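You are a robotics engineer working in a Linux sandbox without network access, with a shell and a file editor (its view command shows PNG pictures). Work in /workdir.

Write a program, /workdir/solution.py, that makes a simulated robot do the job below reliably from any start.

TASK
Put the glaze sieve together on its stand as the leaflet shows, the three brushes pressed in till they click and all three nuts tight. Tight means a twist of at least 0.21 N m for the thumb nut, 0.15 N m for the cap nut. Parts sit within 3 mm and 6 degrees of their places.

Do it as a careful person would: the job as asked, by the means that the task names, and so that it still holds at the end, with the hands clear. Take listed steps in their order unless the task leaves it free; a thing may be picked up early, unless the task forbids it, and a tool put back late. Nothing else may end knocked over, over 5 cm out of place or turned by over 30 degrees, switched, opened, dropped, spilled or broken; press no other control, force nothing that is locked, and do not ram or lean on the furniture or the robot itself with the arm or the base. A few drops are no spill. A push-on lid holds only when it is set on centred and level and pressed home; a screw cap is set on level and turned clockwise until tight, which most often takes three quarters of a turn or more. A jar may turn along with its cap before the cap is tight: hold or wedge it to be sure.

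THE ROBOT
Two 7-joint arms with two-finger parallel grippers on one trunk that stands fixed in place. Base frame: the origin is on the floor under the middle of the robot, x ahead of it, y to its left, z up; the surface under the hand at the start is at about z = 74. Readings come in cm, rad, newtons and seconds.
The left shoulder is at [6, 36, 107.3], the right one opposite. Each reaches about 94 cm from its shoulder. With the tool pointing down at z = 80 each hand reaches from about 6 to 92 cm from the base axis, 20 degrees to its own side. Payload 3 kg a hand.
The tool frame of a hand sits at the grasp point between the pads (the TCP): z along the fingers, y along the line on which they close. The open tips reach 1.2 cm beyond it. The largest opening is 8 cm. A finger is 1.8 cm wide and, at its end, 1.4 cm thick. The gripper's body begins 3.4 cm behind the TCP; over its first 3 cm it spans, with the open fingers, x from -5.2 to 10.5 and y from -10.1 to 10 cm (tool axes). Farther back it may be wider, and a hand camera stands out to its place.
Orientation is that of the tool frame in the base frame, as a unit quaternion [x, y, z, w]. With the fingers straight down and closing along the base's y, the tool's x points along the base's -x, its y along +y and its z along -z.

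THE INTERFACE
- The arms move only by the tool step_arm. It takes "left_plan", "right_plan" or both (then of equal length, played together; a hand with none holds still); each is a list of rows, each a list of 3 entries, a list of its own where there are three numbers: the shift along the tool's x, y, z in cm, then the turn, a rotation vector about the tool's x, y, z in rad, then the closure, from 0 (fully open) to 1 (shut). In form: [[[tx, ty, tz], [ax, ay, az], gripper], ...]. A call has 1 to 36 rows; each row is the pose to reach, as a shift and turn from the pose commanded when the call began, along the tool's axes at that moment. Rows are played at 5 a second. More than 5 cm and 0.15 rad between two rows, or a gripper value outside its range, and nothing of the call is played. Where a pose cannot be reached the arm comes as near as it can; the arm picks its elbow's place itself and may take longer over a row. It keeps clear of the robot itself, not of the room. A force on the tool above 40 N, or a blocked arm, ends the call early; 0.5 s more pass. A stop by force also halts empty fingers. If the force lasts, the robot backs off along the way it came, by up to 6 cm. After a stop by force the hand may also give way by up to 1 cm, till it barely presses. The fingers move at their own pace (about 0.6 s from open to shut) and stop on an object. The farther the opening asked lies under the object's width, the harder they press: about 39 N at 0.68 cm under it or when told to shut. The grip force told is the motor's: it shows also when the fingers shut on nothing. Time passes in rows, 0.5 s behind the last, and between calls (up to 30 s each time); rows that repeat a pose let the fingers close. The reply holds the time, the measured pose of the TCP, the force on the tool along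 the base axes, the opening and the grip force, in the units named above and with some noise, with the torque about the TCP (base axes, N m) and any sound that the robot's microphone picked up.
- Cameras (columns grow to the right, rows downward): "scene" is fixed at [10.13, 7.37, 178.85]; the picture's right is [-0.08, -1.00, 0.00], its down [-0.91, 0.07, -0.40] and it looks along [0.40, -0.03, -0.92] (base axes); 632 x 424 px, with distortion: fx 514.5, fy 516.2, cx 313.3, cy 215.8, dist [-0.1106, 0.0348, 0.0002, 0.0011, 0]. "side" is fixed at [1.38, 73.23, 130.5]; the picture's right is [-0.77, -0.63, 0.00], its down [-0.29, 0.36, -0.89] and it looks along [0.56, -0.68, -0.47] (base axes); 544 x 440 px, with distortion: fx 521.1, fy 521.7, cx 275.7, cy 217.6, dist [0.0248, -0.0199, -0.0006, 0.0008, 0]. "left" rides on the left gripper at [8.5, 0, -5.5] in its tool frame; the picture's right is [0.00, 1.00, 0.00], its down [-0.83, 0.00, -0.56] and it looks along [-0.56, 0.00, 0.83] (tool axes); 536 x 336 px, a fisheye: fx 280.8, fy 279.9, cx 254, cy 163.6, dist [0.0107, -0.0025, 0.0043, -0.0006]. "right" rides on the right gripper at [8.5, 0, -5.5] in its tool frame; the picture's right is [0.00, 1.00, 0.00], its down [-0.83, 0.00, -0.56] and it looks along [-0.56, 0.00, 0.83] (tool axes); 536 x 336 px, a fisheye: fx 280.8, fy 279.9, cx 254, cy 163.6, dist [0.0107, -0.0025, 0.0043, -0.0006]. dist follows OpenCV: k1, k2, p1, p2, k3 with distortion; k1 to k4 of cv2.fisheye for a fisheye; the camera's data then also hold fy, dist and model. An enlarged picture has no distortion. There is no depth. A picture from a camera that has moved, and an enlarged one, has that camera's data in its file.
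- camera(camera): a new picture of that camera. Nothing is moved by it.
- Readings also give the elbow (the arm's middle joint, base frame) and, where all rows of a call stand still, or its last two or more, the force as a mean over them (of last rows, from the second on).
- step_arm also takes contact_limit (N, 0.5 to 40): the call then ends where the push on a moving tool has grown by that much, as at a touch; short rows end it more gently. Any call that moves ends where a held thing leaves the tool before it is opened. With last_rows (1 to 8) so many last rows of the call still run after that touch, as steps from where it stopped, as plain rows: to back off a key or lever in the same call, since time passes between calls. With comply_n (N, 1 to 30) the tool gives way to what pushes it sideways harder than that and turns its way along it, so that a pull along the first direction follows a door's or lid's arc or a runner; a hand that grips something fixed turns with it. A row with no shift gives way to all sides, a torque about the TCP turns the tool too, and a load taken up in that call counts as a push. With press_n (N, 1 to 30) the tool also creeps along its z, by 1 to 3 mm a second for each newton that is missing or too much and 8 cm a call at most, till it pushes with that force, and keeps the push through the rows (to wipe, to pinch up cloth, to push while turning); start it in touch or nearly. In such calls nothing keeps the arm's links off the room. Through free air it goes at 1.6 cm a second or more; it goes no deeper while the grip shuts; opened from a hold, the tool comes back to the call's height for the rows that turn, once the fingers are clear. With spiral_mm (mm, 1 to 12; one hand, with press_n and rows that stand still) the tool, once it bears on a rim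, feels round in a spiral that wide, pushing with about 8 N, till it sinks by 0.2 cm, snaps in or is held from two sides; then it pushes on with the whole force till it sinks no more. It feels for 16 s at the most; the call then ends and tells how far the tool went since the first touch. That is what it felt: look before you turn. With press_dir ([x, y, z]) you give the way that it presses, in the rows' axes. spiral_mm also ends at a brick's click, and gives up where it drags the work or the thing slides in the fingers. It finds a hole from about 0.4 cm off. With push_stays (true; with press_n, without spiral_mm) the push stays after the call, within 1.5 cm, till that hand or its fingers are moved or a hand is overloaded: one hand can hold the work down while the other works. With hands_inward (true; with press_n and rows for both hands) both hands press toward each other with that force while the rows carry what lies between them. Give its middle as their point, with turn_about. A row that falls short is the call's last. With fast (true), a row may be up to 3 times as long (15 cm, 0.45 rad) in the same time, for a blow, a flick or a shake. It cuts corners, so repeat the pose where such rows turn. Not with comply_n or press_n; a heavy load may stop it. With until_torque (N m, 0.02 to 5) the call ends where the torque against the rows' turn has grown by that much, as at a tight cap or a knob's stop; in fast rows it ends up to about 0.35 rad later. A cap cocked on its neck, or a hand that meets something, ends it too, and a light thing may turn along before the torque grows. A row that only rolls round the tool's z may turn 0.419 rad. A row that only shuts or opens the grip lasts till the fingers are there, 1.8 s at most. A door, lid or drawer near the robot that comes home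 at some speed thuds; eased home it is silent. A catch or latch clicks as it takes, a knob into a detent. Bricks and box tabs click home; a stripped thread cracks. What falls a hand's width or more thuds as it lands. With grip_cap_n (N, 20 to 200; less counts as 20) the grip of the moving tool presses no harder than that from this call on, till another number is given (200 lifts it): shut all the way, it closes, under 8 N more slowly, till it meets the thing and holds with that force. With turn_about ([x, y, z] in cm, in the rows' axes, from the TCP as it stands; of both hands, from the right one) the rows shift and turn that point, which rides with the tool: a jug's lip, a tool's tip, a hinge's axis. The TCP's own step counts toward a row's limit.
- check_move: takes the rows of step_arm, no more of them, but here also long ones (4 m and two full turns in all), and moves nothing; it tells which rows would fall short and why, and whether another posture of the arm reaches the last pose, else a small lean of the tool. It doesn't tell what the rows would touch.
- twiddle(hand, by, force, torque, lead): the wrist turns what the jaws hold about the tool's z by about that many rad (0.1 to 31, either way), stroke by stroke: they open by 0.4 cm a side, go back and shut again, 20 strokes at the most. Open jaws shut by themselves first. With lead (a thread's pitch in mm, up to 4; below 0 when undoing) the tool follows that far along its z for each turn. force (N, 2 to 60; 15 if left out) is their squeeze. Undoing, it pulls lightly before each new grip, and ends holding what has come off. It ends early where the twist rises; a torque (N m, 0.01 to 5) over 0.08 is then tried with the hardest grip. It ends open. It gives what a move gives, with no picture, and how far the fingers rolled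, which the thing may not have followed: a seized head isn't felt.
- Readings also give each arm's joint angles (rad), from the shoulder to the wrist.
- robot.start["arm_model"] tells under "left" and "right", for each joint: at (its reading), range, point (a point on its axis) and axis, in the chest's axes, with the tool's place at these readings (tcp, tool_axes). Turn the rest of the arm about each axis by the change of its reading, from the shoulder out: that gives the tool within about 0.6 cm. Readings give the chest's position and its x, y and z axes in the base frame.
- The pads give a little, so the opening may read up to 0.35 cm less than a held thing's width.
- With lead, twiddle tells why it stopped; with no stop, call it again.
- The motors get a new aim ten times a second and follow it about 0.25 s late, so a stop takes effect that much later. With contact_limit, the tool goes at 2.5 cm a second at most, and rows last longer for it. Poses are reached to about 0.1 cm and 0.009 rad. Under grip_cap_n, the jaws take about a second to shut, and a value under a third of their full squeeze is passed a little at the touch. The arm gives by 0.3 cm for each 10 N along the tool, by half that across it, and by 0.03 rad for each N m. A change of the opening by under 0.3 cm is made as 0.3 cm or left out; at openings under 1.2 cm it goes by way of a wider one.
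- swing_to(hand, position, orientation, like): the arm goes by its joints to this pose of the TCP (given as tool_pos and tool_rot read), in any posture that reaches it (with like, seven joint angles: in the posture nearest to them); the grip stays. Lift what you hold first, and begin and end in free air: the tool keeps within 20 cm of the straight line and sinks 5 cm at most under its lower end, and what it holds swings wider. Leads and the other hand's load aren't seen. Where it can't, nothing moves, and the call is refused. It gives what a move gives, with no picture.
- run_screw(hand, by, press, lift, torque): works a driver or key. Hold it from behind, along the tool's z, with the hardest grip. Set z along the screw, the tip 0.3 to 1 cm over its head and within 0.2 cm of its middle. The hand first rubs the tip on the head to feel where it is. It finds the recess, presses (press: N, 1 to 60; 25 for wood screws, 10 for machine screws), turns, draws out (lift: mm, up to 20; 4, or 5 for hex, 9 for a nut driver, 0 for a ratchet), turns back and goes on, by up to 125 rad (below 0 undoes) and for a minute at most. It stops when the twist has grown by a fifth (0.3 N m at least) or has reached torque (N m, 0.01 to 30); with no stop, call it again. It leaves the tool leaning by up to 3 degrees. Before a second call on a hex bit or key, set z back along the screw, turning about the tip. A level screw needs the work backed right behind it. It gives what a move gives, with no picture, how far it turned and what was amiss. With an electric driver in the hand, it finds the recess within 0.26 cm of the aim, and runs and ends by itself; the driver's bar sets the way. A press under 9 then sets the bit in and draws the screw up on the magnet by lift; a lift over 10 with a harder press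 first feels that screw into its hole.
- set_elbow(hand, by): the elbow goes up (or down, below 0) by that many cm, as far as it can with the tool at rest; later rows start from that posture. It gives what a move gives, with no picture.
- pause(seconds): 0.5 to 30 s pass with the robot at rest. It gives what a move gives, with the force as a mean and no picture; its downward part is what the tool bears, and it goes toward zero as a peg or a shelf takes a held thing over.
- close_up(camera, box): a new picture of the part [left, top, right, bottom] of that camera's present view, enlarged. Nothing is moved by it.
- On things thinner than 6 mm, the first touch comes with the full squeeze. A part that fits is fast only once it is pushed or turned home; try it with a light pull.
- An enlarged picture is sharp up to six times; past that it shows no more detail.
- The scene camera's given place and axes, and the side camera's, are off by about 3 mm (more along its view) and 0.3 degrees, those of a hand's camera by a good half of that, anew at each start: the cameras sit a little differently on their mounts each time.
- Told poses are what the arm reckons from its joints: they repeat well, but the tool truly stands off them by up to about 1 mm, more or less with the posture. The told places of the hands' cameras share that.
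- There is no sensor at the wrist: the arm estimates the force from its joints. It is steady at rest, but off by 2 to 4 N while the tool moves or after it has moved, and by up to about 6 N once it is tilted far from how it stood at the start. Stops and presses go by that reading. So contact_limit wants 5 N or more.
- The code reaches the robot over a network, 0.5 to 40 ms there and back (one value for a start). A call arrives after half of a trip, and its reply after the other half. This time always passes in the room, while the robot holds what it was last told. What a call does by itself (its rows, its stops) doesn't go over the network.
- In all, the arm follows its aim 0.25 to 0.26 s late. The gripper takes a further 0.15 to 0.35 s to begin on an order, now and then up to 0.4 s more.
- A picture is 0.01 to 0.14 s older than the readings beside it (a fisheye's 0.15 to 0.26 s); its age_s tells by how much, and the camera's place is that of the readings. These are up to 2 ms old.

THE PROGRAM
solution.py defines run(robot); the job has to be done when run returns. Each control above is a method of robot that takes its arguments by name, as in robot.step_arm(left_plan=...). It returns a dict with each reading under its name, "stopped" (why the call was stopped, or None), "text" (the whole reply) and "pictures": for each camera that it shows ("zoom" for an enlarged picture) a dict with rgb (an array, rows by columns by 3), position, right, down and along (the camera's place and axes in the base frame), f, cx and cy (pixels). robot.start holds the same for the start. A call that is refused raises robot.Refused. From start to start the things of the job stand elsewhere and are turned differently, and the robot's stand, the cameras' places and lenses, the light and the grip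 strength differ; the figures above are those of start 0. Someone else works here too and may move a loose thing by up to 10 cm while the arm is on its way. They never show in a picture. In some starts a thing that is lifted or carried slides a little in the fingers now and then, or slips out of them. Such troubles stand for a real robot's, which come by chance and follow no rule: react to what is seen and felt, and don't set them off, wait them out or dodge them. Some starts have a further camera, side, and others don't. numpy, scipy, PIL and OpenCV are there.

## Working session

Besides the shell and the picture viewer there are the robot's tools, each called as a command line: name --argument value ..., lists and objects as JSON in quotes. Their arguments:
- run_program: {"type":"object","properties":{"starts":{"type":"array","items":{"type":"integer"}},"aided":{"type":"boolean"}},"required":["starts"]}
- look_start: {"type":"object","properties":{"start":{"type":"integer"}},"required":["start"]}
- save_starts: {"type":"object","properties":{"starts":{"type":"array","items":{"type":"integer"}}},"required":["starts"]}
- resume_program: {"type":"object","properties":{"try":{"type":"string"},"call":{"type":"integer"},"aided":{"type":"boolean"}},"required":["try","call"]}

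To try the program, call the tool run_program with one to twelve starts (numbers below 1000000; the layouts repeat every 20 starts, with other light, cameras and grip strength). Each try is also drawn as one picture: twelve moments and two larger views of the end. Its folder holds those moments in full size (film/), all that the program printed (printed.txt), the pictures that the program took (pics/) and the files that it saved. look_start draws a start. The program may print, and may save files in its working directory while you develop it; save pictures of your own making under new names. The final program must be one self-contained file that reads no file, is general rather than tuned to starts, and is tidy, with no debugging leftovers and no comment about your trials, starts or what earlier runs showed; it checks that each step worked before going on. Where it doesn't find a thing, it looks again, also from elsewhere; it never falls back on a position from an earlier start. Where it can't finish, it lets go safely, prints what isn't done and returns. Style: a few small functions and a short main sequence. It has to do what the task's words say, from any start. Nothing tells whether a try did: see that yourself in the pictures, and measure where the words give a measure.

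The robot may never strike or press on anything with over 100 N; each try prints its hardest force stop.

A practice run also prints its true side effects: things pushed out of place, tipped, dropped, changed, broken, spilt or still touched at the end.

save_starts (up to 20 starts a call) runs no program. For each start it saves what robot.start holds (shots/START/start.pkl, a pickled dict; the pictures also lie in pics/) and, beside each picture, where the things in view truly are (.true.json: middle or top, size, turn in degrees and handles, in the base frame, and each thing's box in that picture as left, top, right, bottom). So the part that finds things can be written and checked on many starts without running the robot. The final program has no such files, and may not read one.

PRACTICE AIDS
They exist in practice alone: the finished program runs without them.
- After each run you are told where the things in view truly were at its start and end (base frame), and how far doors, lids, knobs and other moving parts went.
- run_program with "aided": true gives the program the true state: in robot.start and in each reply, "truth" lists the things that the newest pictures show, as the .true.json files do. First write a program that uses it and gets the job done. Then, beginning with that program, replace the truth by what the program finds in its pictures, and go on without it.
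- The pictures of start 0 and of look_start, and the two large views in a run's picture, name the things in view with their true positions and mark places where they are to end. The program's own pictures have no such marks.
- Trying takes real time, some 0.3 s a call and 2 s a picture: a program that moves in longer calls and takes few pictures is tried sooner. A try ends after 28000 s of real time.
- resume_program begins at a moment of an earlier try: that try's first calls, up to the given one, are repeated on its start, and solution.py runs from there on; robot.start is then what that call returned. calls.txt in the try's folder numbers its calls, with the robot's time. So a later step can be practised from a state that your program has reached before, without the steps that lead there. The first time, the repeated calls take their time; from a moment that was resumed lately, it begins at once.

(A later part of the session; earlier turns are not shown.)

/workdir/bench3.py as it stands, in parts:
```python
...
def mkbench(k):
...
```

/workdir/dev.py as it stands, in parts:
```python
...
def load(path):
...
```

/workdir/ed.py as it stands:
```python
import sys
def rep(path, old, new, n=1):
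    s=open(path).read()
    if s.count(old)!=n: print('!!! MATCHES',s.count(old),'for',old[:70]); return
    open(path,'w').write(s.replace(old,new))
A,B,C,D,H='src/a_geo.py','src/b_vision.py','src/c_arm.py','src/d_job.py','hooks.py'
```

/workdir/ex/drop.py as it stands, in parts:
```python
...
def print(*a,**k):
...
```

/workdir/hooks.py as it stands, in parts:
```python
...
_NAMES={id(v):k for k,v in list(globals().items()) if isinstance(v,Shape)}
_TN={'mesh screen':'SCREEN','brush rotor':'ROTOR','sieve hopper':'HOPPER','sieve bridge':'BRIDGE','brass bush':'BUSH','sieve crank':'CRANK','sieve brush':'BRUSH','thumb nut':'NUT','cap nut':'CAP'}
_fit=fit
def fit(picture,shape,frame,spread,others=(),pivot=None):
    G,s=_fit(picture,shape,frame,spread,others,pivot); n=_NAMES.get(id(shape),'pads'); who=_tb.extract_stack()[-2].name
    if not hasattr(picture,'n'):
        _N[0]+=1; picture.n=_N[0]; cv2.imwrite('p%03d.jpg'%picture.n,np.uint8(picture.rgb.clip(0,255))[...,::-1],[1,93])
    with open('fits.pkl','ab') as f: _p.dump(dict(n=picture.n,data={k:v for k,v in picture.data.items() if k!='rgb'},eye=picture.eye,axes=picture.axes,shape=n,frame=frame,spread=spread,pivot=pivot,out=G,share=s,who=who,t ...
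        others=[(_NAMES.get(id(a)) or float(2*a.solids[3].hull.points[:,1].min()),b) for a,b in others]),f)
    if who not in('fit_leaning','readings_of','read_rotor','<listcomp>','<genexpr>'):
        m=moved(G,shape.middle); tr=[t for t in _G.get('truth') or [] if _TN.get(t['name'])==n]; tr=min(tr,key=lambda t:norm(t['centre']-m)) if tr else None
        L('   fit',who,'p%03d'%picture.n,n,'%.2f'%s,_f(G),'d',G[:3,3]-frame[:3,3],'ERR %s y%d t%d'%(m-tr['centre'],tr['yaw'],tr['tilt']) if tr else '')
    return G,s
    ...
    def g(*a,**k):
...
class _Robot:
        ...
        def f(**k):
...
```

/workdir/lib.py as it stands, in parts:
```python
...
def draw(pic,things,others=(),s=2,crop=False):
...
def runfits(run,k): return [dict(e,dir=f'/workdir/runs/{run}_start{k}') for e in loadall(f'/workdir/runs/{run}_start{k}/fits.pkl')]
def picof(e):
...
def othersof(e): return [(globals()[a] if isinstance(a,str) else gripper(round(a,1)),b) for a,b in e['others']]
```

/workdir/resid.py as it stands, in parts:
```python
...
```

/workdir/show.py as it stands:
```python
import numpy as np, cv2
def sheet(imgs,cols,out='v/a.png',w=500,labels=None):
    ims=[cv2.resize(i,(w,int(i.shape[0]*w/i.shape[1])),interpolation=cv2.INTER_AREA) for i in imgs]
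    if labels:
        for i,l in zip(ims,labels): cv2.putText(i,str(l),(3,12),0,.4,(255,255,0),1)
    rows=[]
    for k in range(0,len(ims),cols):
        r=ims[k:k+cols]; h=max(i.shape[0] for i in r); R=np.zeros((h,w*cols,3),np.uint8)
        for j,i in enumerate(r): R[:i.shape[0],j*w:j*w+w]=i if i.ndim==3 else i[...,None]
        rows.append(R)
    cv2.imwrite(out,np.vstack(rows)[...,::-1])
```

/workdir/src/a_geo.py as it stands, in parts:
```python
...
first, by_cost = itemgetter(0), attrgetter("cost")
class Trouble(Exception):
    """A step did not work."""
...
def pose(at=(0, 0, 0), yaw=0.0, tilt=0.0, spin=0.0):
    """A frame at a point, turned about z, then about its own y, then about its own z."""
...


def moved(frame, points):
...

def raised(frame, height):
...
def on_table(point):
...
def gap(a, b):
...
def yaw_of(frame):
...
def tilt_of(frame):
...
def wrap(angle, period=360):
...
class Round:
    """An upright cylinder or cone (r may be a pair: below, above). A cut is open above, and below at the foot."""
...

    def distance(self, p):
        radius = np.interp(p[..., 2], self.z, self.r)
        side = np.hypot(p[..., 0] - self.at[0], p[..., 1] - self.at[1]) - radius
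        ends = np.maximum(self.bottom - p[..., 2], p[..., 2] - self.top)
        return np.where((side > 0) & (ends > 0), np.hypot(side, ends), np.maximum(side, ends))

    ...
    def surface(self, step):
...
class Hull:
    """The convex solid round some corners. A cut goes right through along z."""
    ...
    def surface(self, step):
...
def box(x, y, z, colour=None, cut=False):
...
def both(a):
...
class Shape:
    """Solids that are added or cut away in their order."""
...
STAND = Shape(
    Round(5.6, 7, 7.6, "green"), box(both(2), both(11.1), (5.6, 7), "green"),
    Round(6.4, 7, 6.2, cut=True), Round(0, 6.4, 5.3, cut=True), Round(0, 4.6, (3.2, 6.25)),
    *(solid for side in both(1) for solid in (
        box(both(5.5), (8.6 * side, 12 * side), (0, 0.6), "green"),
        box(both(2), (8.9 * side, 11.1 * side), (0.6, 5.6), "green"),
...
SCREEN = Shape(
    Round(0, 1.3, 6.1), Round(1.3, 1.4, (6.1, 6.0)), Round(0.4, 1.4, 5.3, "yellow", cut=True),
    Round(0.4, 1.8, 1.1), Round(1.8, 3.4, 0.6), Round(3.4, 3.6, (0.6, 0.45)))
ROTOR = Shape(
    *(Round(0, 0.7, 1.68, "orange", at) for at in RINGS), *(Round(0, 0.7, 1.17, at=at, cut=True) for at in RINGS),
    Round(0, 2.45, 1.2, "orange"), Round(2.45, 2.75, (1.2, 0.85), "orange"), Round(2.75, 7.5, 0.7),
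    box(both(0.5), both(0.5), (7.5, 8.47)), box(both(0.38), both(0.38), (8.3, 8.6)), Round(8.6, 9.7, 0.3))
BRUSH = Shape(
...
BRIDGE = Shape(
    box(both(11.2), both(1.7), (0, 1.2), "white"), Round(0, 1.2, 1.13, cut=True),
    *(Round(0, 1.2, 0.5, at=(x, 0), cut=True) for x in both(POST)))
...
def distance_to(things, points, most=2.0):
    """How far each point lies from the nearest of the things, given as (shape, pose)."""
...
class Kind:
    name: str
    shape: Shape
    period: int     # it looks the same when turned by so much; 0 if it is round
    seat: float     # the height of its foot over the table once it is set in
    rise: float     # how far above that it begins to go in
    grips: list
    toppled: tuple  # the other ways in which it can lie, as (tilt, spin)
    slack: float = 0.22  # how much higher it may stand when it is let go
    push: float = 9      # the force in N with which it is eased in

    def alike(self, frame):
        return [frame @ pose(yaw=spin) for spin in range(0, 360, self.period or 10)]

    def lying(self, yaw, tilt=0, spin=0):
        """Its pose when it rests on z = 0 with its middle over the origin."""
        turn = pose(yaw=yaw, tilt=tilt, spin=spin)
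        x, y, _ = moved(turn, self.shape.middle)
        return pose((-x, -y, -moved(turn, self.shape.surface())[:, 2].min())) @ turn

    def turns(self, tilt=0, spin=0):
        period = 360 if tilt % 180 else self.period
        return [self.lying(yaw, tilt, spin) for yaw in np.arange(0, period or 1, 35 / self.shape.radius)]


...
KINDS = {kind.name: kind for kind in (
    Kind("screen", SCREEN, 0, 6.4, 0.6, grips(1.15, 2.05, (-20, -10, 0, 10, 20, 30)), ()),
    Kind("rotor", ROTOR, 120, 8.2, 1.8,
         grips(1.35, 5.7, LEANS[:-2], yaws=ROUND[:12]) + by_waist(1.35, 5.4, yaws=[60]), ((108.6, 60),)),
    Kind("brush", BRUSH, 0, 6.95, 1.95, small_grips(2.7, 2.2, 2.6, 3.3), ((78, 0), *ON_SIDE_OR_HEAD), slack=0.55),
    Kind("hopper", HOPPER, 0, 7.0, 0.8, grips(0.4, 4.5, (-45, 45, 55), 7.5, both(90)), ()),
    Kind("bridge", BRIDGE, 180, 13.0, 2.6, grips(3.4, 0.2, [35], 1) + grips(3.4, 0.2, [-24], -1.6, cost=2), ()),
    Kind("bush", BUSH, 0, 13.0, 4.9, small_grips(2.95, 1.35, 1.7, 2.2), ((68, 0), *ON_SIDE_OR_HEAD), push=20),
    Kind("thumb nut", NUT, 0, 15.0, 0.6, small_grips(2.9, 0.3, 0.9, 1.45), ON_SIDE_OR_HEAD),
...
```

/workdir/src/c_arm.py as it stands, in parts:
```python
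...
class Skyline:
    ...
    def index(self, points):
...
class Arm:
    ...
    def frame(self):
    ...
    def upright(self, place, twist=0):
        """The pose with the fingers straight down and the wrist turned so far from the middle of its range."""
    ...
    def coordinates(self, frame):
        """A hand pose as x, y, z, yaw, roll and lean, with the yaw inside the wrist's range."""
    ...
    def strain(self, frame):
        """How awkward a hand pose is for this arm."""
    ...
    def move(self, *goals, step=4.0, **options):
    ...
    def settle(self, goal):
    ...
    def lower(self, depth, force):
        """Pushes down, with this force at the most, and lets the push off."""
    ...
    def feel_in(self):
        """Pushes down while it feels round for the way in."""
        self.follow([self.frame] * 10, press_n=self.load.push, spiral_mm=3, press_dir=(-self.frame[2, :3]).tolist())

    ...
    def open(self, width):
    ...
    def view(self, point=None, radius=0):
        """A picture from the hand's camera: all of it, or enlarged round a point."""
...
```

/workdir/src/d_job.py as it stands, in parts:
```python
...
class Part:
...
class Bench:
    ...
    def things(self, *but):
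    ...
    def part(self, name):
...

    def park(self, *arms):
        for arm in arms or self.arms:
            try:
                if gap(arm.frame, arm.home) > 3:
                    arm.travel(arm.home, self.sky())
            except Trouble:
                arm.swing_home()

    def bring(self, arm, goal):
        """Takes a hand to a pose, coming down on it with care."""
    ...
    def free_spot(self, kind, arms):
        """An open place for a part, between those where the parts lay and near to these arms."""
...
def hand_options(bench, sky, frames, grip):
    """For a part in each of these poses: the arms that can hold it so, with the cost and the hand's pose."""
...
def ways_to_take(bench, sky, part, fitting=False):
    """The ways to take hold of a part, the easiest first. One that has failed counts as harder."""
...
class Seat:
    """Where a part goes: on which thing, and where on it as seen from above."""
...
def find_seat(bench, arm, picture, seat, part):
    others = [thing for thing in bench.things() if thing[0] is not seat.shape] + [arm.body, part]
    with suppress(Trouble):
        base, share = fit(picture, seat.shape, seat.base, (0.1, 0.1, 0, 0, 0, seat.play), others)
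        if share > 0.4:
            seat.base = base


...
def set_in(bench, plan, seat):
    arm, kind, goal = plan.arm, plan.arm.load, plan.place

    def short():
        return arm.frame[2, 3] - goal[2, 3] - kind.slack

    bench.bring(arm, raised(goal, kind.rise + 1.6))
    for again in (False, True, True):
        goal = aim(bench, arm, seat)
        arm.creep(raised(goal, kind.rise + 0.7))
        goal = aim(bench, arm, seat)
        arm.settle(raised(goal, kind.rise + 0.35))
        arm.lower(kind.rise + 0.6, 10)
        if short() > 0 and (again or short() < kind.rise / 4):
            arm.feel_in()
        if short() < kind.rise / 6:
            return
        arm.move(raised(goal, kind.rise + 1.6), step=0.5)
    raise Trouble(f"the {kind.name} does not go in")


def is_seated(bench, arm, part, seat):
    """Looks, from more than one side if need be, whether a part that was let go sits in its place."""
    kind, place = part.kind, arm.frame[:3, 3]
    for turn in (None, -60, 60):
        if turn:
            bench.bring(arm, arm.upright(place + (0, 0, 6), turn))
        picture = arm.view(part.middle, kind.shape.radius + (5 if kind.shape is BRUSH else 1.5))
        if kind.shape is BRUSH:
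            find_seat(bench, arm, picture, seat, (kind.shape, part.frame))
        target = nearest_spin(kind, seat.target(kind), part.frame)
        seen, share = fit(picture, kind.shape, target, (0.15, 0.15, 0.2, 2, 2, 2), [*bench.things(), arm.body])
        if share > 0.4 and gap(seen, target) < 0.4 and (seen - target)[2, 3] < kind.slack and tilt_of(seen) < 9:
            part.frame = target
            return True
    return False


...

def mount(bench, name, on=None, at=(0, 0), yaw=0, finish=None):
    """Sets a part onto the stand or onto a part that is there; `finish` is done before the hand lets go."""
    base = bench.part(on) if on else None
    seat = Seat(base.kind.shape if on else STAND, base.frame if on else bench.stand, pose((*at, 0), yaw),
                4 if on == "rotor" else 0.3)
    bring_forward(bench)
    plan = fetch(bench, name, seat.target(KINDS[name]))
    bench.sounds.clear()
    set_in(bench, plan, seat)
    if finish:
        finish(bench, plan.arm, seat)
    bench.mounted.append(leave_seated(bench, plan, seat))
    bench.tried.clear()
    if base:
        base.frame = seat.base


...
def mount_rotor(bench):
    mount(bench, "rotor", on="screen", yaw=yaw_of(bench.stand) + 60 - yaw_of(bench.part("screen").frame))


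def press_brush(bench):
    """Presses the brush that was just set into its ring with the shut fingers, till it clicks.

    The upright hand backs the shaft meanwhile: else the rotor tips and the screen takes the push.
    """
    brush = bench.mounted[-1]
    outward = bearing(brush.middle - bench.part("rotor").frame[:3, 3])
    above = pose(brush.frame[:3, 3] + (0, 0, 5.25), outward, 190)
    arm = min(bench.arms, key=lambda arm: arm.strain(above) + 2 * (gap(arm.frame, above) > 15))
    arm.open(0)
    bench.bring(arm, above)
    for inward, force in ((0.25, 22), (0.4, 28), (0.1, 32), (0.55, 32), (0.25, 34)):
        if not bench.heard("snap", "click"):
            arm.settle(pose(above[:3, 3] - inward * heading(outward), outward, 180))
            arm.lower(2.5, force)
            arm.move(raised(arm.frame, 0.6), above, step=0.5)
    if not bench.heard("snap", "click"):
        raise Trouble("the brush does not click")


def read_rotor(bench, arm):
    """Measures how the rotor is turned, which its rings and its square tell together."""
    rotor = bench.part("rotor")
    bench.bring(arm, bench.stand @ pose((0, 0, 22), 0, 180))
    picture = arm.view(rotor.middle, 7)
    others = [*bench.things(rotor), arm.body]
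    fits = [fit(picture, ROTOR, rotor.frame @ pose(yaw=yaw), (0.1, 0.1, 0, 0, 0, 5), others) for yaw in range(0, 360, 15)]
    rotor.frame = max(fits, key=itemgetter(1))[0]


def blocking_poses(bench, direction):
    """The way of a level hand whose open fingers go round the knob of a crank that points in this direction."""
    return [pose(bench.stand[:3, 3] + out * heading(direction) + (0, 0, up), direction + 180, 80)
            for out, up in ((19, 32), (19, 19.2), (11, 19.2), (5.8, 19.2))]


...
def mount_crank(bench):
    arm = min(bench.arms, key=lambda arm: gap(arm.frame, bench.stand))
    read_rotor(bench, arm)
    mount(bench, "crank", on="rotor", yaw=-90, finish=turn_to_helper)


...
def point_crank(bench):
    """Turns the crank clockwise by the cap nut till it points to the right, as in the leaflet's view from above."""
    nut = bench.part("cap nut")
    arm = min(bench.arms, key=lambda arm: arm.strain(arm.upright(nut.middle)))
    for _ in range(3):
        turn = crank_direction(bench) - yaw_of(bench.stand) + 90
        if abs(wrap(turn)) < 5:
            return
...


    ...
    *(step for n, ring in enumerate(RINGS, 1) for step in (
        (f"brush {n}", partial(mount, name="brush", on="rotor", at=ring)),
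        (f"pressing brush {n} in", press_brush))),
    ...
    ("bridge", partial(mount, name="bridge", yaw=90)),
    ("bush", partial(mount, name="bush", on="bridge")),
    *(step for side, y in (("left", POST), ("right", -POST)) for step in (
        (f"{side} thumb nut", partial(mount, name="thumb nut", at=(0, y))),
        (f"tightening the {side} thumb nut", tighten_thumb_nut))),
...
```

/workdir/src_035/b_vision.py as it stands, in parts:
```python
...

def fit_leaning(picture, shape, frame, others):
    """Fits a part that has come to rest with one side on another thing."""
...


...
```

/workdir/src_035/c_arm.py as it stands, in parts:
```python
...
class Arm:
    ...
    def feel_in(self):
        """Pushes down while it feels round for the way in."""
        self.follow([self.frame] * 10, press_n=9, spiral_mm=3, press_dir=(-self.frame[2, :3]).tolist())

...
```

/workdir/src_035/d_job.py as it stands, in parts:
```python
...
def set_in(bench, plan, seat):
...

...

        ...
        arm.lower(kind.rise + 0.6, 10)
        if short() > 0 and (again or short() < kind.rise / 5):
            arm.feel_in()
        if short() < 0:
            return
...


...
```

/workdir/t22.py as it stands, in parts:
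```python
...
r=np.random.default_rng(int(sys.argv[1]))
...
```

```bash
cd /workdir && sed -i "s/\"'press_n': 9\" in l/\"'press_n'\" in l/" t26.py resid.py; python3 t26.py bush | grep ^037; W=260 ./lg 037 210 "MOUNT bush" 20;  W=260 ./lg 037 206 "MOUNT bush" 20 | tail -11; W=200 ./lg 037 216 "MOUNT bridge" 16
```

```text
037_start112 L-0.03(-0.0 -1.2) L-0.05(-0.0 -1.2) seen-0.1
037_start204 L-0.03(0.3 -0.9) L-0.03(0.3 -0.9) seen-0.11
037_start205 L0.62(-0.1 -20.6) F-0.07 seen-0.05
037_start206 L0.63(-0.2 -10.0) F-0.08 seen0.09
037_start210 L0.83(-0.5 -0.8) F0.24 seen0.28 seen0.25 seen0.22
037_start211 L-0.03(0.3 -20.8) L-0.04(0.3 -20.8) seen-0.05
037_start218 L0.03(-0.0 -10.2) L-0.02(-0.0 -10.2) seen0.
 337 313 === MOUNT bush call 232
 344 313 in_reach plan_to_seat 150 bush 1.3 right [ 47. -26. 76. 60. 0. 0.] [57. -2. 90. 79. 0. 0.]
 351 325 recognise p061 bush r2 0.69 [ 47.29 -26.66 74. ] y0.0 t0.0
 351 325 look_at ok 0.34
 357 334 pick_up ok
 365 342 fit aim p062 BUSH 0.83 [57.5 -2.39 93.47] y19.6 t1.0 d [ 0.01 0. -0.1 ] ERR [ 0.02 -0.08 -0.13] y175 t1
 365 342 fit find_seat p062 BRIDGE 0.76 [57.43 -2.33 87. ] y-100.6 t0.0 d [-0.02 -0.03 0. ] ERR [ 0.03 -0.03 0. ] y80 t0
 365 342 aim goal [57.44 -2.32 89.57 79.7 -0.52 -0.8 ] held [0.05 0.03 2.57]
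 367 344 fit aim p063 BUSH 0.82 [57.44 -2.3 92.58] y19.6 t0.2 d [-0. 0.04 -0.03] ERR [ 0.03 -0.1 -0.12] y175 t1
 367 344 fit find_seat p063 BRIDGE 0.81 [57.44 -2.33 87. ] y-100.7 t0.0 d [0. 0. 0.] ERR [ 0.04 -0.03 0. ] y80 t0
 367 344 aim goal [57.45 -2.34 89.58 79.69 -0.52 -0.85] held [0.03 0.04 2.58]
 378 352 step_arm 258 right {'cl': 10} [57.5, -2.32, 90.41] F [0.5, 0.6, 1.0] w 2.92 ["row 34 (right hand): CONTACT
 398 361 step_arm 259 right {'press_n': 20} [57.17, -2.27, 89.82] F [1.6, -0.6, 1.7] w 2.86 ['the right tool went since the first touch: [-0.3, 0.04, -0.57]', 'row 10 (right hand): it sank and bears again, or is held from two sides; the commanded pose is now t
 398 361 set_in ok
 401 365 fit is_seated p064 BUSH 0.87 [57.2 -2.32 87.28] y19.6 t1.5 d [-0.23 0.01 0.28] ERR [-0.01 0.01 -0.22] y-177 t2
 405 371 fit is_seated p065 BUSH 0.85 [57.27 -2.34 87.25] y19.5 t1.6 d [-0.17 -0.01 0.25] ERR [ 0.05 -0.02 -0.25] y-177 t2
 409 377 fit is_seated p066 BUSH 0.87 [57.12 -2.36 87.22] y19.6 t1.6 d [-0.31 -0.03 0.22] ERR [-0.09 -0.04 -0.28] y-177 t2
 409 377 leave_seated ok
 409 377 === MOUNT collect call 273
 413 384 fit collect p067 ROTOR 0.52 [57.15 -2.43 82.2 ] y45.2 t0.0 d [-0.2 0.05 0. ] ERR [ 1.23 0.36 -0.05] y78 t1
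 390 366 fit find_seat p067 BRIDGE 0.77 [65.32 4.09 87. ] y-97.1 t0.0 d [-0.03 -0.03 0. ] ERR [ 0.02 -0.01 0. ] y83 t0
 390 366 aim goal [65.29 4.05 89.71 52.98 -0.2 -9.96] held [0.42 0. 2.68]
 403 378 step_arm 269 right {'cl': 10} [65.32, 4.12, 90.34] F [0.6, -0.1, 0.7] w 2.92 ["row 36 (right hand): CONTACT
 431 392 step_arm 270 right {'press_n': 20} [65.36, 3.87, 89.63] F [-0.7, -0.3, 1.7] w 2.86 ['the right tool went since the first touch: [0.06, -0.21, -0.71]', 'row 10 (right hand): it sank and bears again, or is held from two sides; the commanded pose is now 
 431 392 set_in ok
 435 396 fit is_seated p068 BUSH 0.90 [65.43 3.92 87.09] y25.7 t0.2 d [ 0.1 -0.17 0.09] ERR [ 0.02 -0.08 -0.11] y72 t0
 435 396 leave_seated ok
 435 396 === MOUNT collect call 274
 440 406 elbow right [34.93, -54.99, 110.06] [-0.23 -0.69 -0.3 ]
 441 408 elbow left [34.87, 54.92, 110.03] [-0.38 -0.68 -0.18]
 446 416 fit collect p069 ROTOR 0.57 [65.43 4.02 82.2 ] y49.2 t0.0 d [0.08 0.01 0. ] ERR [ 1.48 0.55 -0.05] y82 t1
 263 206 === MOUNT bridge call 152
 265 206 in_reach plan_to_seat 0 None
 265 206 in_reach plan_to_open_spot 0 None
 272 218 in_reach plan_to_slide 2 bridge 16.8 right [ 67. -15. 77. 10. 0. 20.] [ 64. -12. 77. 10. 0. 20.]
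 277 228 elbow right [67.58, -15.0, 79.54] [0.15 0.89 0.22]
 280 231 recognise p056 bridge r2 0.74 [ 67.28 -14.86 74. ] y85.6 t0.0
 280 231 look_at ok 0.23
 282 235 step_arm 165 right {'cl': 6} [67.45, -14.93, 76.66] F [0.1, -0.3, 0.8] w 3.23 ["row 15 (right hand): CONTACT
 284 237 step_arm 166 right {'press_n': 7} [63.93, -11.65, 76.64] F [3.8, -3.1, 7.7] w 3.2 []
 287 240 recognise p057 bridge r2 0.77 [ 64.64 -12.57 74. ] y85.9 t0.0
 287 240 look_at ok 1.35
 287 240 slide ok
 287 240 in_reach plan_to_seat 0 None
 287 240 in_reach plan_to_open_spot 0 None
 288 240 in_reach plan_to_slide 0 None
 293 250 free_hands ok
```

```bash
cd /workdir && python3 - <<'E'
from ed import *
rep(A,'''    push: float = 9      # the force in N with which it is eased in
''','')
rep(A,"push=20),","slack=0.95),")
rep(C,"press_n=self.load.push, spiral_mm","press_n=9, spiral_mm")
rep(D,'''kind.rise / 4):
            arm.feel_in()
        if short() < kind.rise / 6:''','''kind.rise / 5):
            arm.feel_in()
        if short() < 0:''')
rep(D,'''        seen, share = fit(picture, kind.shape, target, (0.15, 0.15, 0.2, 2, 2, 2), [*bench.things(), arm.body])
        if share > 0.4 and gap(seen, target) < 0.4 and (seen - target)[2, 3] < kind.slack and tilt_of(seen) < 9:
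''','''        seen, share = best_fit(picture, kind.shape, (target, raised(target, (part.frame - target)[2, 3])),
                               (0.15, 0.15, 0.2, 2, 2, 2), [*bench.things(), arm.body])
        miss = (seen - target)[:3, 3]
        if share > 0.4 and norm(miss[:2]) < 0.4 and -0.4 < miss[2] < kind.slack and tilt_of(seen) < 9:
''')
rep(B,'''def fit_leaning(''','''def best_fit(picture, shape, frames, spread, others=()):
    return max((fit(picture, shape, frame, spread, others) for frame in frames), key=itemgetter(1))


def fit_leaning(''')
rep(D,'''def read_rotor(''','''def press_bush(bench):
    """Presses the bush home with the finger tips, one on each side of the shaft, and feels how high it stands."""
    place = bench.part("bush").frame[:3, 3] + (0, 0, 3.3)
    arm = bench.handiest(lambda arm: arm.upright(place))
    arm.open(2.1)
    bench.bring(arm, raised(arm.upright(place), 3))
    arm.settle(raised(arm.upright(place), 1.3))
    arm.lower(2.6, 32)
    if arm.frame[2, 3] > place[2] + 0.22:
        raise Trouble("the bush does not go home")
    arm.move(raised(arm.frame, 4), step=0.8)


def read_rotor(''')
rep(D,'''    arm = min(bench.arms, key=lambda arm: arm.strain(above) + 2 * (gap(arm.frame, above) > 15))
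''','''    arm = bench.handiest(lambda _: above)
''')
rep(D,'''    arm = min(bench.arms, key=lambda arm: arm.strain(arm.upright(nut.middle)))
''','''    arm = bench.handiest(lambda arm: arm.upright(nut.middle))
''')
rep(D,'''    def park(self''','''    def handiest(self, goal_of):
        """The arm for which its goal is the easiest; one that is near it already comes first."""
        return min(self.arms, key=lambda arm: arm.strain(goal_of(arm)) + 2 * (gap(arm.frame, goal_of(arm)) > 15))

    def park(self''')
rep(D,'''on="bridge")),
''','''on="bridge")),
    ("pressing the bush in", press_bush),
''')
rep(H,"'<listcomp>','<genexpr>'):","'<listcomp>'):")
rep(H,"who=_tb.extract_stack()[-2].name","who=[s.name for s in _tb.extract_stack()[:-1] if s.name not in('<genexpr>','best_fit')][-1]")
E
export OMP_NUM_THREADS=1; python3 - <<'E'
from lib import *
ims=[];lab=[]
for k in (206,210):
    E=[e for e in runfits('037',k) if e['who']=='collect'][::2]
    for e in E: ims.append(np.uint8(picof(e).rgb)); lab.append(str(e['n']))
sheet(ims,6,'v/a.png',250,lab)
E
```

```text
(no output)
```

View /workdir/v/a.png

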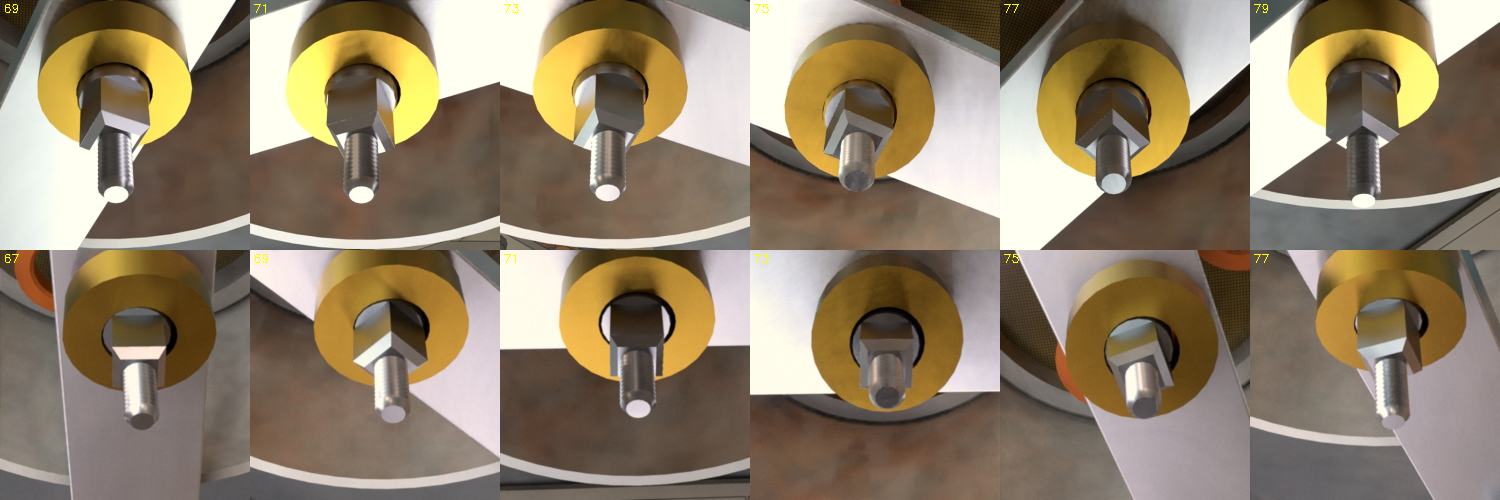

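```bash
cd /workdir && cat > t29.py <<'E'
from lib import *
def mk(a,z1,b,z2): return Shape(box(both(a), both(a), (7.5, z1)), box(both(b), both(b), (z1-.1, z2)))
DD=[]
for k in (206,210,218,205,112,204,211):
    E=[e for e in runfits('037',k) if e['who']=='collect'][::2]
    DD.append([(e,picof(e),[t for t in e['truth'] if 'rotor' in t['name']][0]['yaw']+90) for e in E])
TH=Shape(Round(8.6,9.7,.3))
for P in ((.5,8.47,.38,8.6),(.5,8.35,.36,8.6)):
  SQ=mk(*P); print(P)
  ims=[]
  for D in DD:
    out=[]
    for e,p,y in D:
        R=[fit(p,SQ,pose(e['frame'][:3,3],y+d),(0.12,0.12,0.08,0,0,2),othersof(e)+[(TH,e['frame'])]) for d in (0,30,-30)]
        out.append('%.2f/%.2f(%+.0f)'%(R[0][1],max(R[1][1],R[2][1]),wrap(yaw_of(R[0][0])-y)))
    ims.append(draw(D[1][1],[(SQ,fit(D[1][1],SQ,pose(e['frame'][:3,3],y),(0.12,0.12,0.08,0,0,2))[0])],s=2,crop=True))
    print(*out)
sheet(ims[:4],4,'v/a.png',320)
E
OMP_NUM_THREADS=1 python3 t29.py
```

```text
(0.5, 8.47, 0.38, 8.6)
0.70/0.53(+1) 0.70/0.49(-1) 0.69/0.55(+0) 0.76/0.61(-0) 0.69/0.58(-0) 0.71/0.45(+1)
0.76/0.56(+0) 0.71/0.52(-0) 0.74/0.53(-0) 0.62/0.52(-0) 0.78/0.53(-1) 0.72/0.49(-1)
0.73/0.54(+0) 0.75/0.57(+0) 0.73/0.50(-1) 0.60/0.53(-0) 0.77/0.59(+0) 0.75/0.56(+0)
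0.67/0.67(+0) 0.74/0.56(+0) 0.57/0.57(-0) 0.64/0.60(+1) 0.77/0.59(+0) 0.71/0.55(-0)
0.68/0.50(-1) 0.68/0.47(-0) 0.72/0.54(-1) 0.73/0.56(-0) 0.74/0.55(+0) 0.66/0.49(-1)
0.69/0.49(+1) 0.72/0.52(-0) 0.75/0.52(+1) 0.76/0.56(+0) 0.71/0.50(+1) 0.69/0.46(-0)
0.60/0.43(+1) 0.69/0.51(+0) 0.72/0.44(+0) 0.74/0.54(+0) 0.74/0.54(+1) 0.72/0.48(+1)
(0.5, 8.35, 0.36, 8.6)
0.75/0.54(+0) 0.75/0.55(-1) 0.73/0.58(+0) 0.84/0.57(+0) 0.80/0.57(-0) 0.66/0.46(+1)
0.81/0.52(+0) 0.83/0.52(+0) 0.80/0.52(+0) 0.65/0.51(-0) 0.83/0.54(-0) 0.78/0.52(-0)
0.79/0.56(-0) 0.79/0.56(+0) 0.77/0.48(-1) 0.81/0.55(+0) 0.84/0.58(+0) 0.78/0.56(+1)
0.66/0.62(+0) 0.71/0.56(+0) 0.78/0.55(-1) 0.80/0.59(-0) 0.81/0.59(-0) 0.75/0.53(+0)
0.75/0.45(-0) 0.73/0.46(+0) 0.76/0.53(-1) 0.82/0.56(-1) 0.81/0.51(+0) 0.66/0.50(+1)
0.76/0.50(+0) 0.76/0.52(-1) 0.77/0.50(+1) 0.84/0.53(+1) 0.79/0.52(+0) 0.73/0.45(+0)
0.78/0.40(+1) 0.74/0.50(-0) 0.76/0.44(+0) 0.80/0.55(+1) 0.81/0.51(+1) 0.72/0.51(+0)
```

View /workdir/v/a.png

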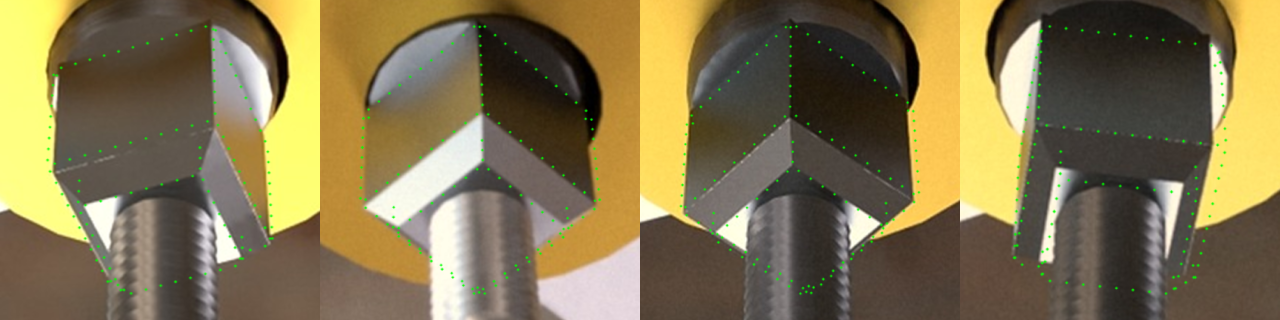

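```bash
cd /workdir && python3 - <<'E'
s=open('t29.py').read()
s=s.replace("box(both(b), both(b), (z1-.1, z2)))","Hull([(x,y,z) for h,z in ((a,z1),(b,z2)) for x in both(h) for y in both(h)]))").replace("((.5,8.47,.38,8.6),(.5,8.35,.36,8.6))","((.5,8.35,.35,8.6),(.49,8.35,.34,8.6))")
open('t29.py','w').write(s)
E
OMP_NUM_THREADS=1 python3 t29.py
```

```text
(0.5, 8.35, 0.35, 8.6)
0.78/0.53(+0) 0.78/0.57(-1) 0.76/0.58(+0) 0.87/0.58(+0) 0.81/0.60(-0) 0.71/0.48(+0)
0.83/0.52(+0) 0.84/0.55(-0) 0.81/0.53(+0) 0.63/0.50(-0) 0.85/0.52(-0) 0.81/0.51(-1)
0.82/0.53(-0) 0.80/0.57(+0) 0.80/0.49(-1) 0.84/0.56(-0) 0.85/0.55(+0) 0.80/0.55(+0)
0.69/0.67(-1) 0.74/0.55(+1) 0.79/0.56(-1) 0.81/0.59(-0) 0.82/0.60(-0) 0.74/0.51(+0)
0.79/0.50(-0) 0.75/0.46(+0) 0.77/0.52(-1) 0.85/0.54(-1) 0.83/0.54(-0) 0.71/0.51(+1)
0.78/0.50(+0) 0.79/0.51(-1) 0.80/0.55(+1) 0.87/0.57(+1) 0.82/0.55(-0) 0.77/0.45(-0)
0.79/0.41(+1) 0.75/0.51(-0) 0.82/0.46(+0) 0.84/0.53(+1) 0.83/0.52(+1) 0.74/0.51(+1)
(0.49, 8.35, 0.34, 8.6)
0.81/0.57(+0) 0.82/0.57(-0) 0.80/0.58(-0) 0.89/0.57(-0) 0.85/0.56(-0) 0.75/0.45(-0)
0.86/0.54(+0) 0.86/0.52(-0) 0.87/0.53(+0) 0.80/0.50(-0) 0.85/0.54(+0) 0.83/0.51(-0)
0.88/0.54(-0) 0.84/0.55(+0) 0.83/0.50(-0) 0.86/0.55(-0) 0.88/0.56(+0) 0.82/0.57(+0)
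0.75/0.66(-0) 0.76/0.56(+1) 0.82/0.57(+0) 0.83/0.59(-0) 0.86/0.57(-0) 0.78/0.53(+0)
0.83/0.49(-0) 0.81/0.47(+0) 0.81/0.52(-1) 0.89/0.57(-1) 0.85/0.57(-0) 0.75/0.45(+0)
0.82/0.51(+0) 0.83/0.52(-0) 0.83/0.54(+0) 0.90/0.58(+0) 0.85/0.54(-0) 0.82/0.46(+0)
0.83/0.41(+1) 0.77/0.52(+0) 0.83/0.44(+0) 0.86/0.53(+1) 0.87/0.52(+1) 0.74/0.49(+0)
```

```bash
cd /workdir && python3 - <<'E'
from ed import *
rep(A,'''ROTOR = Shape(''','''SQUARE = Shape(
    box(both(0.49), both(0.49), (7.5, 8.35)),
    Hull([(x, y, z) for half, z in ((0.49, 8.35), (0.34, 8.6)) for x, y in product(both(half), repeat=2)]),
    Round(8.6, 9.58, 0.29), Round(9.58, 9.7, (0.29, 0.2)))
ROTOR = Shape(''')
rep(A,''' Round(2.75, 7.5, 0.7),
    box(both(0.5), both(0.5), (7.5, 8.47)), box(both(0.38), both(0.38), (8.3, 8.6)), Round(8.6, 9.7, 0.3))''',''' Round(2.75, 7.5, 0.7), *SQUARE.solids)''')
E
cat > t30.py <<'E'
from lib import *
for run,k in [('035',k) for k in (205,206,207,210,213,216,218)]+[('034',k) for k in (101,109,112)]:
    E=runfits(run,k); n=0
    for a,e in zip(E,E[1:]):
        if e['who']=='find_seat' and a['shape'] in('CRANK','CAP') and n<4:
            n+=1; t=[t for t in e['truth'] if 'rotor' in t['name']][0]; y=t['yaw']+90; p=picof(e); c=[t for t in e['truth'] if 'bush' in t['name']][0]['centre']
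            try: G,s=fit(p,SQUARE,pose(e['frame'][:3,3],y+2),(0.1,0.1,0,0,0,4),othersof(e))
            except Trouble: print('hidden'); continue
            print(k,a['shape'],'sq %.2f'%s,(G[:2,3]-c[:2]),'%+.1f'%wrap(yaw_of(G)-y),' rotor %.2f'%e['share'],e['out'][:2,3]-c[:2],'%+.1f'%wrap(yaw_of(e['out'])-y))
for k in (206,210,218,205,112,204,211):
    E=[e for e in runfits('037',k) if e['who']=='collect']; e=E[8]; y=[t for t in e['truth'] if 'rotor' in t['name']][0]['yaw']+90
    G,s=best_fit(picof(e),SQUARE,[e['frame']@pose(yaw=a) for a in range(0,90,10)],(0.12,0.12,0.05,0,0,4),othersof(e))
    R=[fit(picof(E[9]),ROTOR,G@pose(yaw=a),(0.1,0.1,0,0,0,1),othersof(e)) for a in range(0,360,90)]
    print(k,'%.2f %+.1f'%(s,wrap(yaw_of(G)-y,90)),[('%.2f %d'%(r[1],wrap(yaw_of(r[0])-y))) for r in R])
E
OMP_NUM_THREADS=1 python3 t30.py
```

```text
205 CRANK sq 0.73 [0.03 0.16] +0.3  rotor 0.72 [-0.01  0.17] -1.2
205 CRANK sq 0.79 [0.04 0.13] +0.9  rotor 0.72 [-0.01  0.15] -1.1
205 CAP sq 0.63 [0.09 0.13] +2.1  rotor 0.39 [0.08 0.2 ] +0.6
205 CAP sq 0.62 [0.09 0.15] +2.6  rotor 0.40 [0.07 0.19] +1.0
206 CRANK sq 0.77 [0.04 0.1 ] -0.5  rotor 0.54 [0.13 0.15] -121.2
206 CRANK sq 0.77 [0.  0.1] -0.0  rotor 0.58 [0.12 0.16] -120.8
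206 CRANK sq 0.74 [0.03 0.1 ] +0.1  rotor 0.54 [0.13 0.22] -120.1
206 CRANK sq 0.80 [0.03 0.1 ] -0.1  rotor 0.55 [0.14 0.19] -120.3
207 CRANK sq 0.76 [0.1  0.05] +1.0  rotor 0.73 [0.07 0.03] -0.6
207 CRANK sq 0.75 [0.14 0.06] +0.4  rotor 0.71 [0.1  0.04] -0.5
207 CAP sq 0.65 [-0.06  0.1 ] +2.4  rotor 0.51 [-0.08  0.12] -8.5
207 CAP sq 0.68 [-0.07  0.12] +2.6  rotor 0.59 [-0.08  0.09] -4.2
210 CRANK sq 0.61 [0.02 0.02] +1.1  rotor 0.60 [-0.01  0.07] -122.1
210 CRANK sq 0.83 [ 0.06 -0.06] -0.6  rotor 0.61 [-0.02  0.07] -121.4
210 CRANK sq 0.73 [ 0.07 -0.03] -0.3  rotor 0.62 [-0.01  0.11] -121.3
210 CRANK sq 0.79 [ 0.06 -0.03] -0.8  rotor 0.59 [-0.01  0.07] -122.1
213 CRANK sq 0.83 [-0.02 -0.07] +0.0  rotor 0.72 [-0.02 -0.04] -0.5
213 CRANK sq 0.81 [-0.04 -0.08] +0.2  rotor 0.73 [-0.02 -0.05] -0.5
213 CAP sq 0.77 [-0.07 -0.12] -1.1  rotor 0.65 [-0.1  -0.15] -1.3
213 CAP sq 0.74 [-0.11 -0.19] +0.6  rotor 0.63 [-0.1  -0.17] -6.2
216 CRANK sq 0.83 [-0.   -0.08] +0.7  rotor 0.74 [-0.01 -0.08] -0.5
216 CRANK sq 0.78 [ 0.02 -0.1 ] +0.6  rotor 0.75 [ 0.03 -0.08] -0.3
216 CAP sq 0.70 [-0.01 -0.06] +0.8  rotor 0.51 [-0.04 -0.16] -7.8
216 CAP sq 0.74 [-0.02 -0.07] +1.6  rotor 0.47 [-0.04 -0.18] -11.9
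218 CRANK sq 0.79 [ 0.   -0.09] -0.1  rotor 0.59 [0.06 0.1 ] -120.6
218 CRANK sq 0.81 [-0.02 -0.1 ] +0.8  rotor 0.61 [0.06 0.11] -120.5
218 CRANK sq 0.82 [ 0.01 -0.12] +0.1  rotor 0.63 [0.07 0.07] -120.6
218 CRANK sq 0.76 [-0.   -0.11] +0.2  rotor 0.63 [0.06 0.09] -120.6
101 CRANK sq 0.77 [0.09 0.11] +1.1  rotor 0.71 [0.06 0.11] -0.3
101 CRANK sq 0.76 [0.12 0.11] +0.9  rotor 0.73 [0.08 0.1 ] -0.2
101 CAP sq 0.58 [-0.03 -0.06] +1.3  rotor 0.67 [-0.06 -0.1 ] +7.9
101 CAP sq 0.66 [-0.04 -0.09] -0.9  rotor 0.69 [-0.07 -0.1 ] +9.5
109 CRANK sq 0.69 [-0.09  0.13] +0.2  rotor 0.72 [-0.1   0.15] -1.0
109 CRANK sq 0.68 [-0.09  0.13] +3.7  rotor 0.71 [-0.08  0.13] -1.7
109 CAP sq 0.64 [0.01 0.12] +1.4  rotor 0.35 [0.01 0.14] +0.6
109 CAP sq 0.65 [0.04 0.12] +3.7  rotor 0.35 [0.02 0.12] +0.9
112 CRANK sq 0.76 [ 0.13 -0.02] +2.4  rotor 0.62 [0.03 0.11] +0.1
112 CRANK sq 0.73 [0.1 0. ] +0.7  rotor 0.65 [0.03 0.12] -0.2
112 CAP sq 0.60 [ 0.03 -0.1 ] +3.2  rotor 0.50 [0.05 0.05] -5.3
112 CAP sq 0.59 [ 0.02 -0.07] +2.0  rotor 0.57 [0.04 0.06] -3.4
206 0.84 +0.1 ['0.48 -89', '0.56 0', '0.49 90', '0.48 -179']
210 0.82 +2.4 ['0.47 -87', '0.51 2', '0.43 92', '0.41 -177']
218 0.88 +0.6 ['0.52 -178', '0.52 -89', '0.70 0', '0.54 91']
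205 0.87 +0.8 ['0.63 -1', '0.51 90', '0.46 -178', '0.50 -89']
112 0.84 -0.1 ['0.46 179', '0.49 -90', '0.67 0', '0.47 89']
204 0.85 -0.9 ['0.49 88', '0.51 179', '0.53 -90', '0.74 0']
211 0.88 +0.5 ['0.47 -89', '0.72 0', '0.50 91', '0.50 -179']
```

```bash
cd /workdir && python3 - <<'E'
from ed import *
s=open(D).read()
a=s.index('def read_rotor'); b=s.index('def blocking_poses')
s=s[:a]+'''def read_rotor(bench):
    """Measures how the rotor is turned: the square on its shaft leaves four ways, and the rings tell which."""
    rotor = bench.part("rotor")
    square = moved(rotor.frame, SQUARE.middle)
    arm = bench.handiest(lambda arm: arm.upright(square))
    arm.open(5)
    bench.bring(arm, arm.upright(square) @ pose((-3, 0, -5.2)))
    others = [*bench.things(rotor), arm.body]
    frame, share = best_fit(arm.view(square, 2.2), SQUARE, [rotor.frame @ pose(yaw=yaw) for yaw in range(0, 90, 10)],
                            (0.12, 0.12, 0, 0, 0, 4), others)
    if share < 0.6:
        raise Trouble("the square of the shaft can't be made out")
    rotor.frame, _ = best_fit(arm.view(rotor.middle, 7), ROTOR, [frame @ pose(yaw=yaw) for yaw in range(0, 360, 90)],
                              (0.1, 0.1, 0, 0, 0, 1), others)


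'''+s[b:]
open(D,'w').write(s)
rep(D,'''    arm = min(bench.arms, key=lambda arm: gap(arm.frame, bench.stand))
    read_rotor(bench, arm)
    mount(bench, "crank", on="rotor", yaw=-90, finish=turn_to_helper)''','''    read_rotor(bench)
    mount(bench, "crank", on=SQUARE, yaw=-90, finish=turn_to_helper)''')
rep(D,'''def mount(bench, name, on=None, at=(0, 0), yaw=0, finish=None):
    """Sets a part onto the stand or onto a part that is there; `finish` is done before the hand lets go."""
    base = bench.part(on) if on else None
    seat = Seat(base.kind.shape if on else STAND, base.frame if on else bench.stand, pose((*at, 0), yaw),
                4 if on == "rotor" else 0.3)
''','''def mount(bench, name, on=STAND, at=(0, 0), yaw=0, finish=None):
    """Sets a part onto the stand or onto a part that is there; `finish` is done before the hand lets go."""
    base = next((part for part in bench.mounted if on in part.kind.shape), None)
    seat = Seat(on, base.frame if base else bench.stand, pose((*at, 0), yaw), 4 if on in ROTOR else 0.3)
''')
rep(D,"if thing[0] is not seat.shape]","if seat.shape not in thing[0]]")
rep(A,'''    def distance(self, p):
        d = np.full''','''    def __contains__(self, piece):
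        return set(piece.solids) <= set(self.solids)

    def distance(self, p):
        d = np.full''')
rep(D,'on="screen"','on=SCREEN',2); rep(D,'on="rotor", at','on=ROTOR, at'); rep(D,'on="bridge"','on=BRIDGE'); rep(D,'on="rotor"','on=SQUARE')
rep(H,"'cap nut':'CAP'}","'cap nut':'CAP'}")
E
cat > t31.py <<'E'
import sys; sys.argv=['x','2','none']
src=open('t22.py').read().split('for name in sys.argv')[0]; exec(src)
import bench3 as B3
name='rotor'; kind=KINDS[name]; tp=kind.toppled[0]
for i in range(3):
    k=int(r.integers(20)); b=mkbench(k)
    p=next(p for p in b.loose if p.kind.name=='screen'); b.loose.remove(p); p.frame=b.stand@pose((0,0,6.4)); b.mounted.append(p)
    part=[p for p in b.loose if p.kind.name==name][0]; m=part.middle
    while True:
        part.frame=pose(on_table(m+r.normal(size=3)*3))@kind.lying(r.uniform(0,360),*tp)
        if distance_to(b.things(part),moved(part.frame,kind.shape.surface())).min()>.2: break
    sky=b.sky(part); W=ways_to_take(b,sky,part); print(k,part.middle,[(w.arm.side[0],round(w.arm.coordinates(w.pick)[5])) for w in W])
    others=np.vstack([moved(f,s.surface())[:,:2] for s,f in b.things(part)])
    for arms in (b.arms,b.arms[:1],b.arms[1:]):
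        spot=b.free_spot(kind,arms); ok=[]
        for yaw in range(0,360,20):
            q=Part(kind,pose(spot)@kind.lying(yaw,*tp)); ok+=[(yaw,w.arm.side[0],round(w.arm.coordinates(w.pick)[5])) for w in ways_to_take(b,sky,q) if tilt_of(w.grip.hand)>120]
        up=[(a.side[0],round(a.coordinates(h)[5])) for g in kind.grips if 120<tilt_of(g.hand)<130 for c,a,h in hand_options(b,sky,[pose(spot,y)@kind.lying(0) for y in range(0,360,20)],g)]
        print('  ',spot,'room %.1f'%norm(others-spot[:2],axis=1).min(),ok,set(up))
E
OMP_NUM_THREADS=1 python3 t31.py
```

```text
16 [ 31.42 -24.35  75.44] [('r', -36), ('r', 14), ('r', -26), ('r', 24), ('r', -16), ('r', 34), ('r', -6), ('r', 44), ('r', 4), ('r', 54), ('l', -36), ('l', -26), ('l', -16), ('l', -6), ('l', 4), ('l', 14), ('l', 24), ('l', 34), ('l', 44), ('l', 54)]
   [ 37.5 -11.4  74. ] room 7.4 [(140, 'r', 54), (140, 'l', 54), (160, 'r', 54), (160, 'l', 54), (180, 'r', 54), (180, 'l', 54), (200, 'r', 54), (200, 'l', 54), (220, 'r', 54), (220, 'l', 54), (240, 'l', 54), (260, 'l', 54), (280, 'l', 54)] {('l', 55), ('r', -55), ('l', -55), ('r', 55)}
   [ 37.5 -11.4  74. ] room 7.4 [(140, 'r', 54), (140, 'l', 54), (160, 'r', 54), (160, 'l', 54), (180, 'r', 54), (180, 'l', 54), (200, 'r', 54), (200, 'l', 54), (220, 'r', 54), (220, 'l', 54), (240, 'l', 54), (260, 'l', 54), (280, 'l', 54)] {('l', 55), ('r', -55), ('l', -55), ('r', 55)}
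   [ 50.  -33.2  74. ] room 8.9 [(20, 'r', 54), (260, 'r', 54), (340, 'r', 54)] {('l', 55), ('r', -55), ('l', -55), ('r', 55)}
5 [ 58.44 -12.97  75.44] [('r', -26), ('r', -16), ('r', -6), ('r', 4), ('r', 14), ('r', 24), ('r', 34)]
   [51.2  -6.85 74.  ] room 7.3 [(120, 'r', 54), (140, 'r', 54), (140, 'l', 54), (160, 'r', 54), (160, 'l', 54), (180, 'r', 54), (180, 'l', 54), (200, 'r', 54), (200, 'l', 54), (220, 'r', 54), (220, 'l', 54), (240, 'l', 54), (260, 'l', 54), (300, 'r', 54)] {('l', 55), ('r', -55), ('l', -55), ('r', 55)}
   [52.65 35.3  74.  ] room 9.5 [(80, 'l', 54), (100, 'l', 54), (180, 'l', 54), (200, 'l', 54), (200, 'r', 54), (220, 'l', 54), (220, 'r', 54)] {('l', 55), ('r', -55), ('l', -55), ('r', 55)}
   [51.2  -6.85 74.  ] room 7.3 [(120, 'r', 54), (140, 'r', 54), (140, 'l', 54), (160, 'r', 54), (160, 'l', 54), (180, 'r', 54), (180, 'l', 54), (200, 'r', 54), (200, 'l', 54), (220, 'r', 54), (220, 'l', 54), (240, 'l', 54), (260, 'l', 54), (300, 'r', 54)] {('l', 55), ('r', -55), ('l', -55), ('r', 55)}
4 [ 64.24 -39.32  75.44] []
   [54.95  4.5  74.  ] room 7.8 [(60, 'l', 54), (100, 'r', 54), (160, 'r', 54), (160, 'l', 54), (180, 'r', 54), (180, 'l', 54), (200, 'l', 54), (200, 'r', 54), (220, 'l', 54), (220, 'r', 54)] {('l', 55), ('r', -55), ('l', -55), ('r', 55)}
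   [64.2  8.5 74. ] room 7.8 [(140, 'l', 54), (140, 'r', 54), (160, 'l', 54), (160, 'r', 54), (180, 'l', 54), (180, 'r', 54), (200, 'l', 54), (200, 'r', 54)] {('l', 55), ('r', -55), ('l', -55), ('r', 55)}
   [ 45.45 -36.8   74.  ] room 12.8 [(0, 'r', 54), (20, 'r', 54), (60, 'r', 54), (80, 'r', 54), (100, 'r', 54), (120, 'r', 54), (140, 'r', 54), (140, 'l', 54), (160, 'r', 54), (160, 'l', 54), (180, 'r', 54), (260, 'r', 54), (280, 'r', 54), (300, 'r', 54), (320, 'r', 54), (340, 'r', 54)] {('l', 55), ('r', -55), ('l', -55), ('r', 55)}
```

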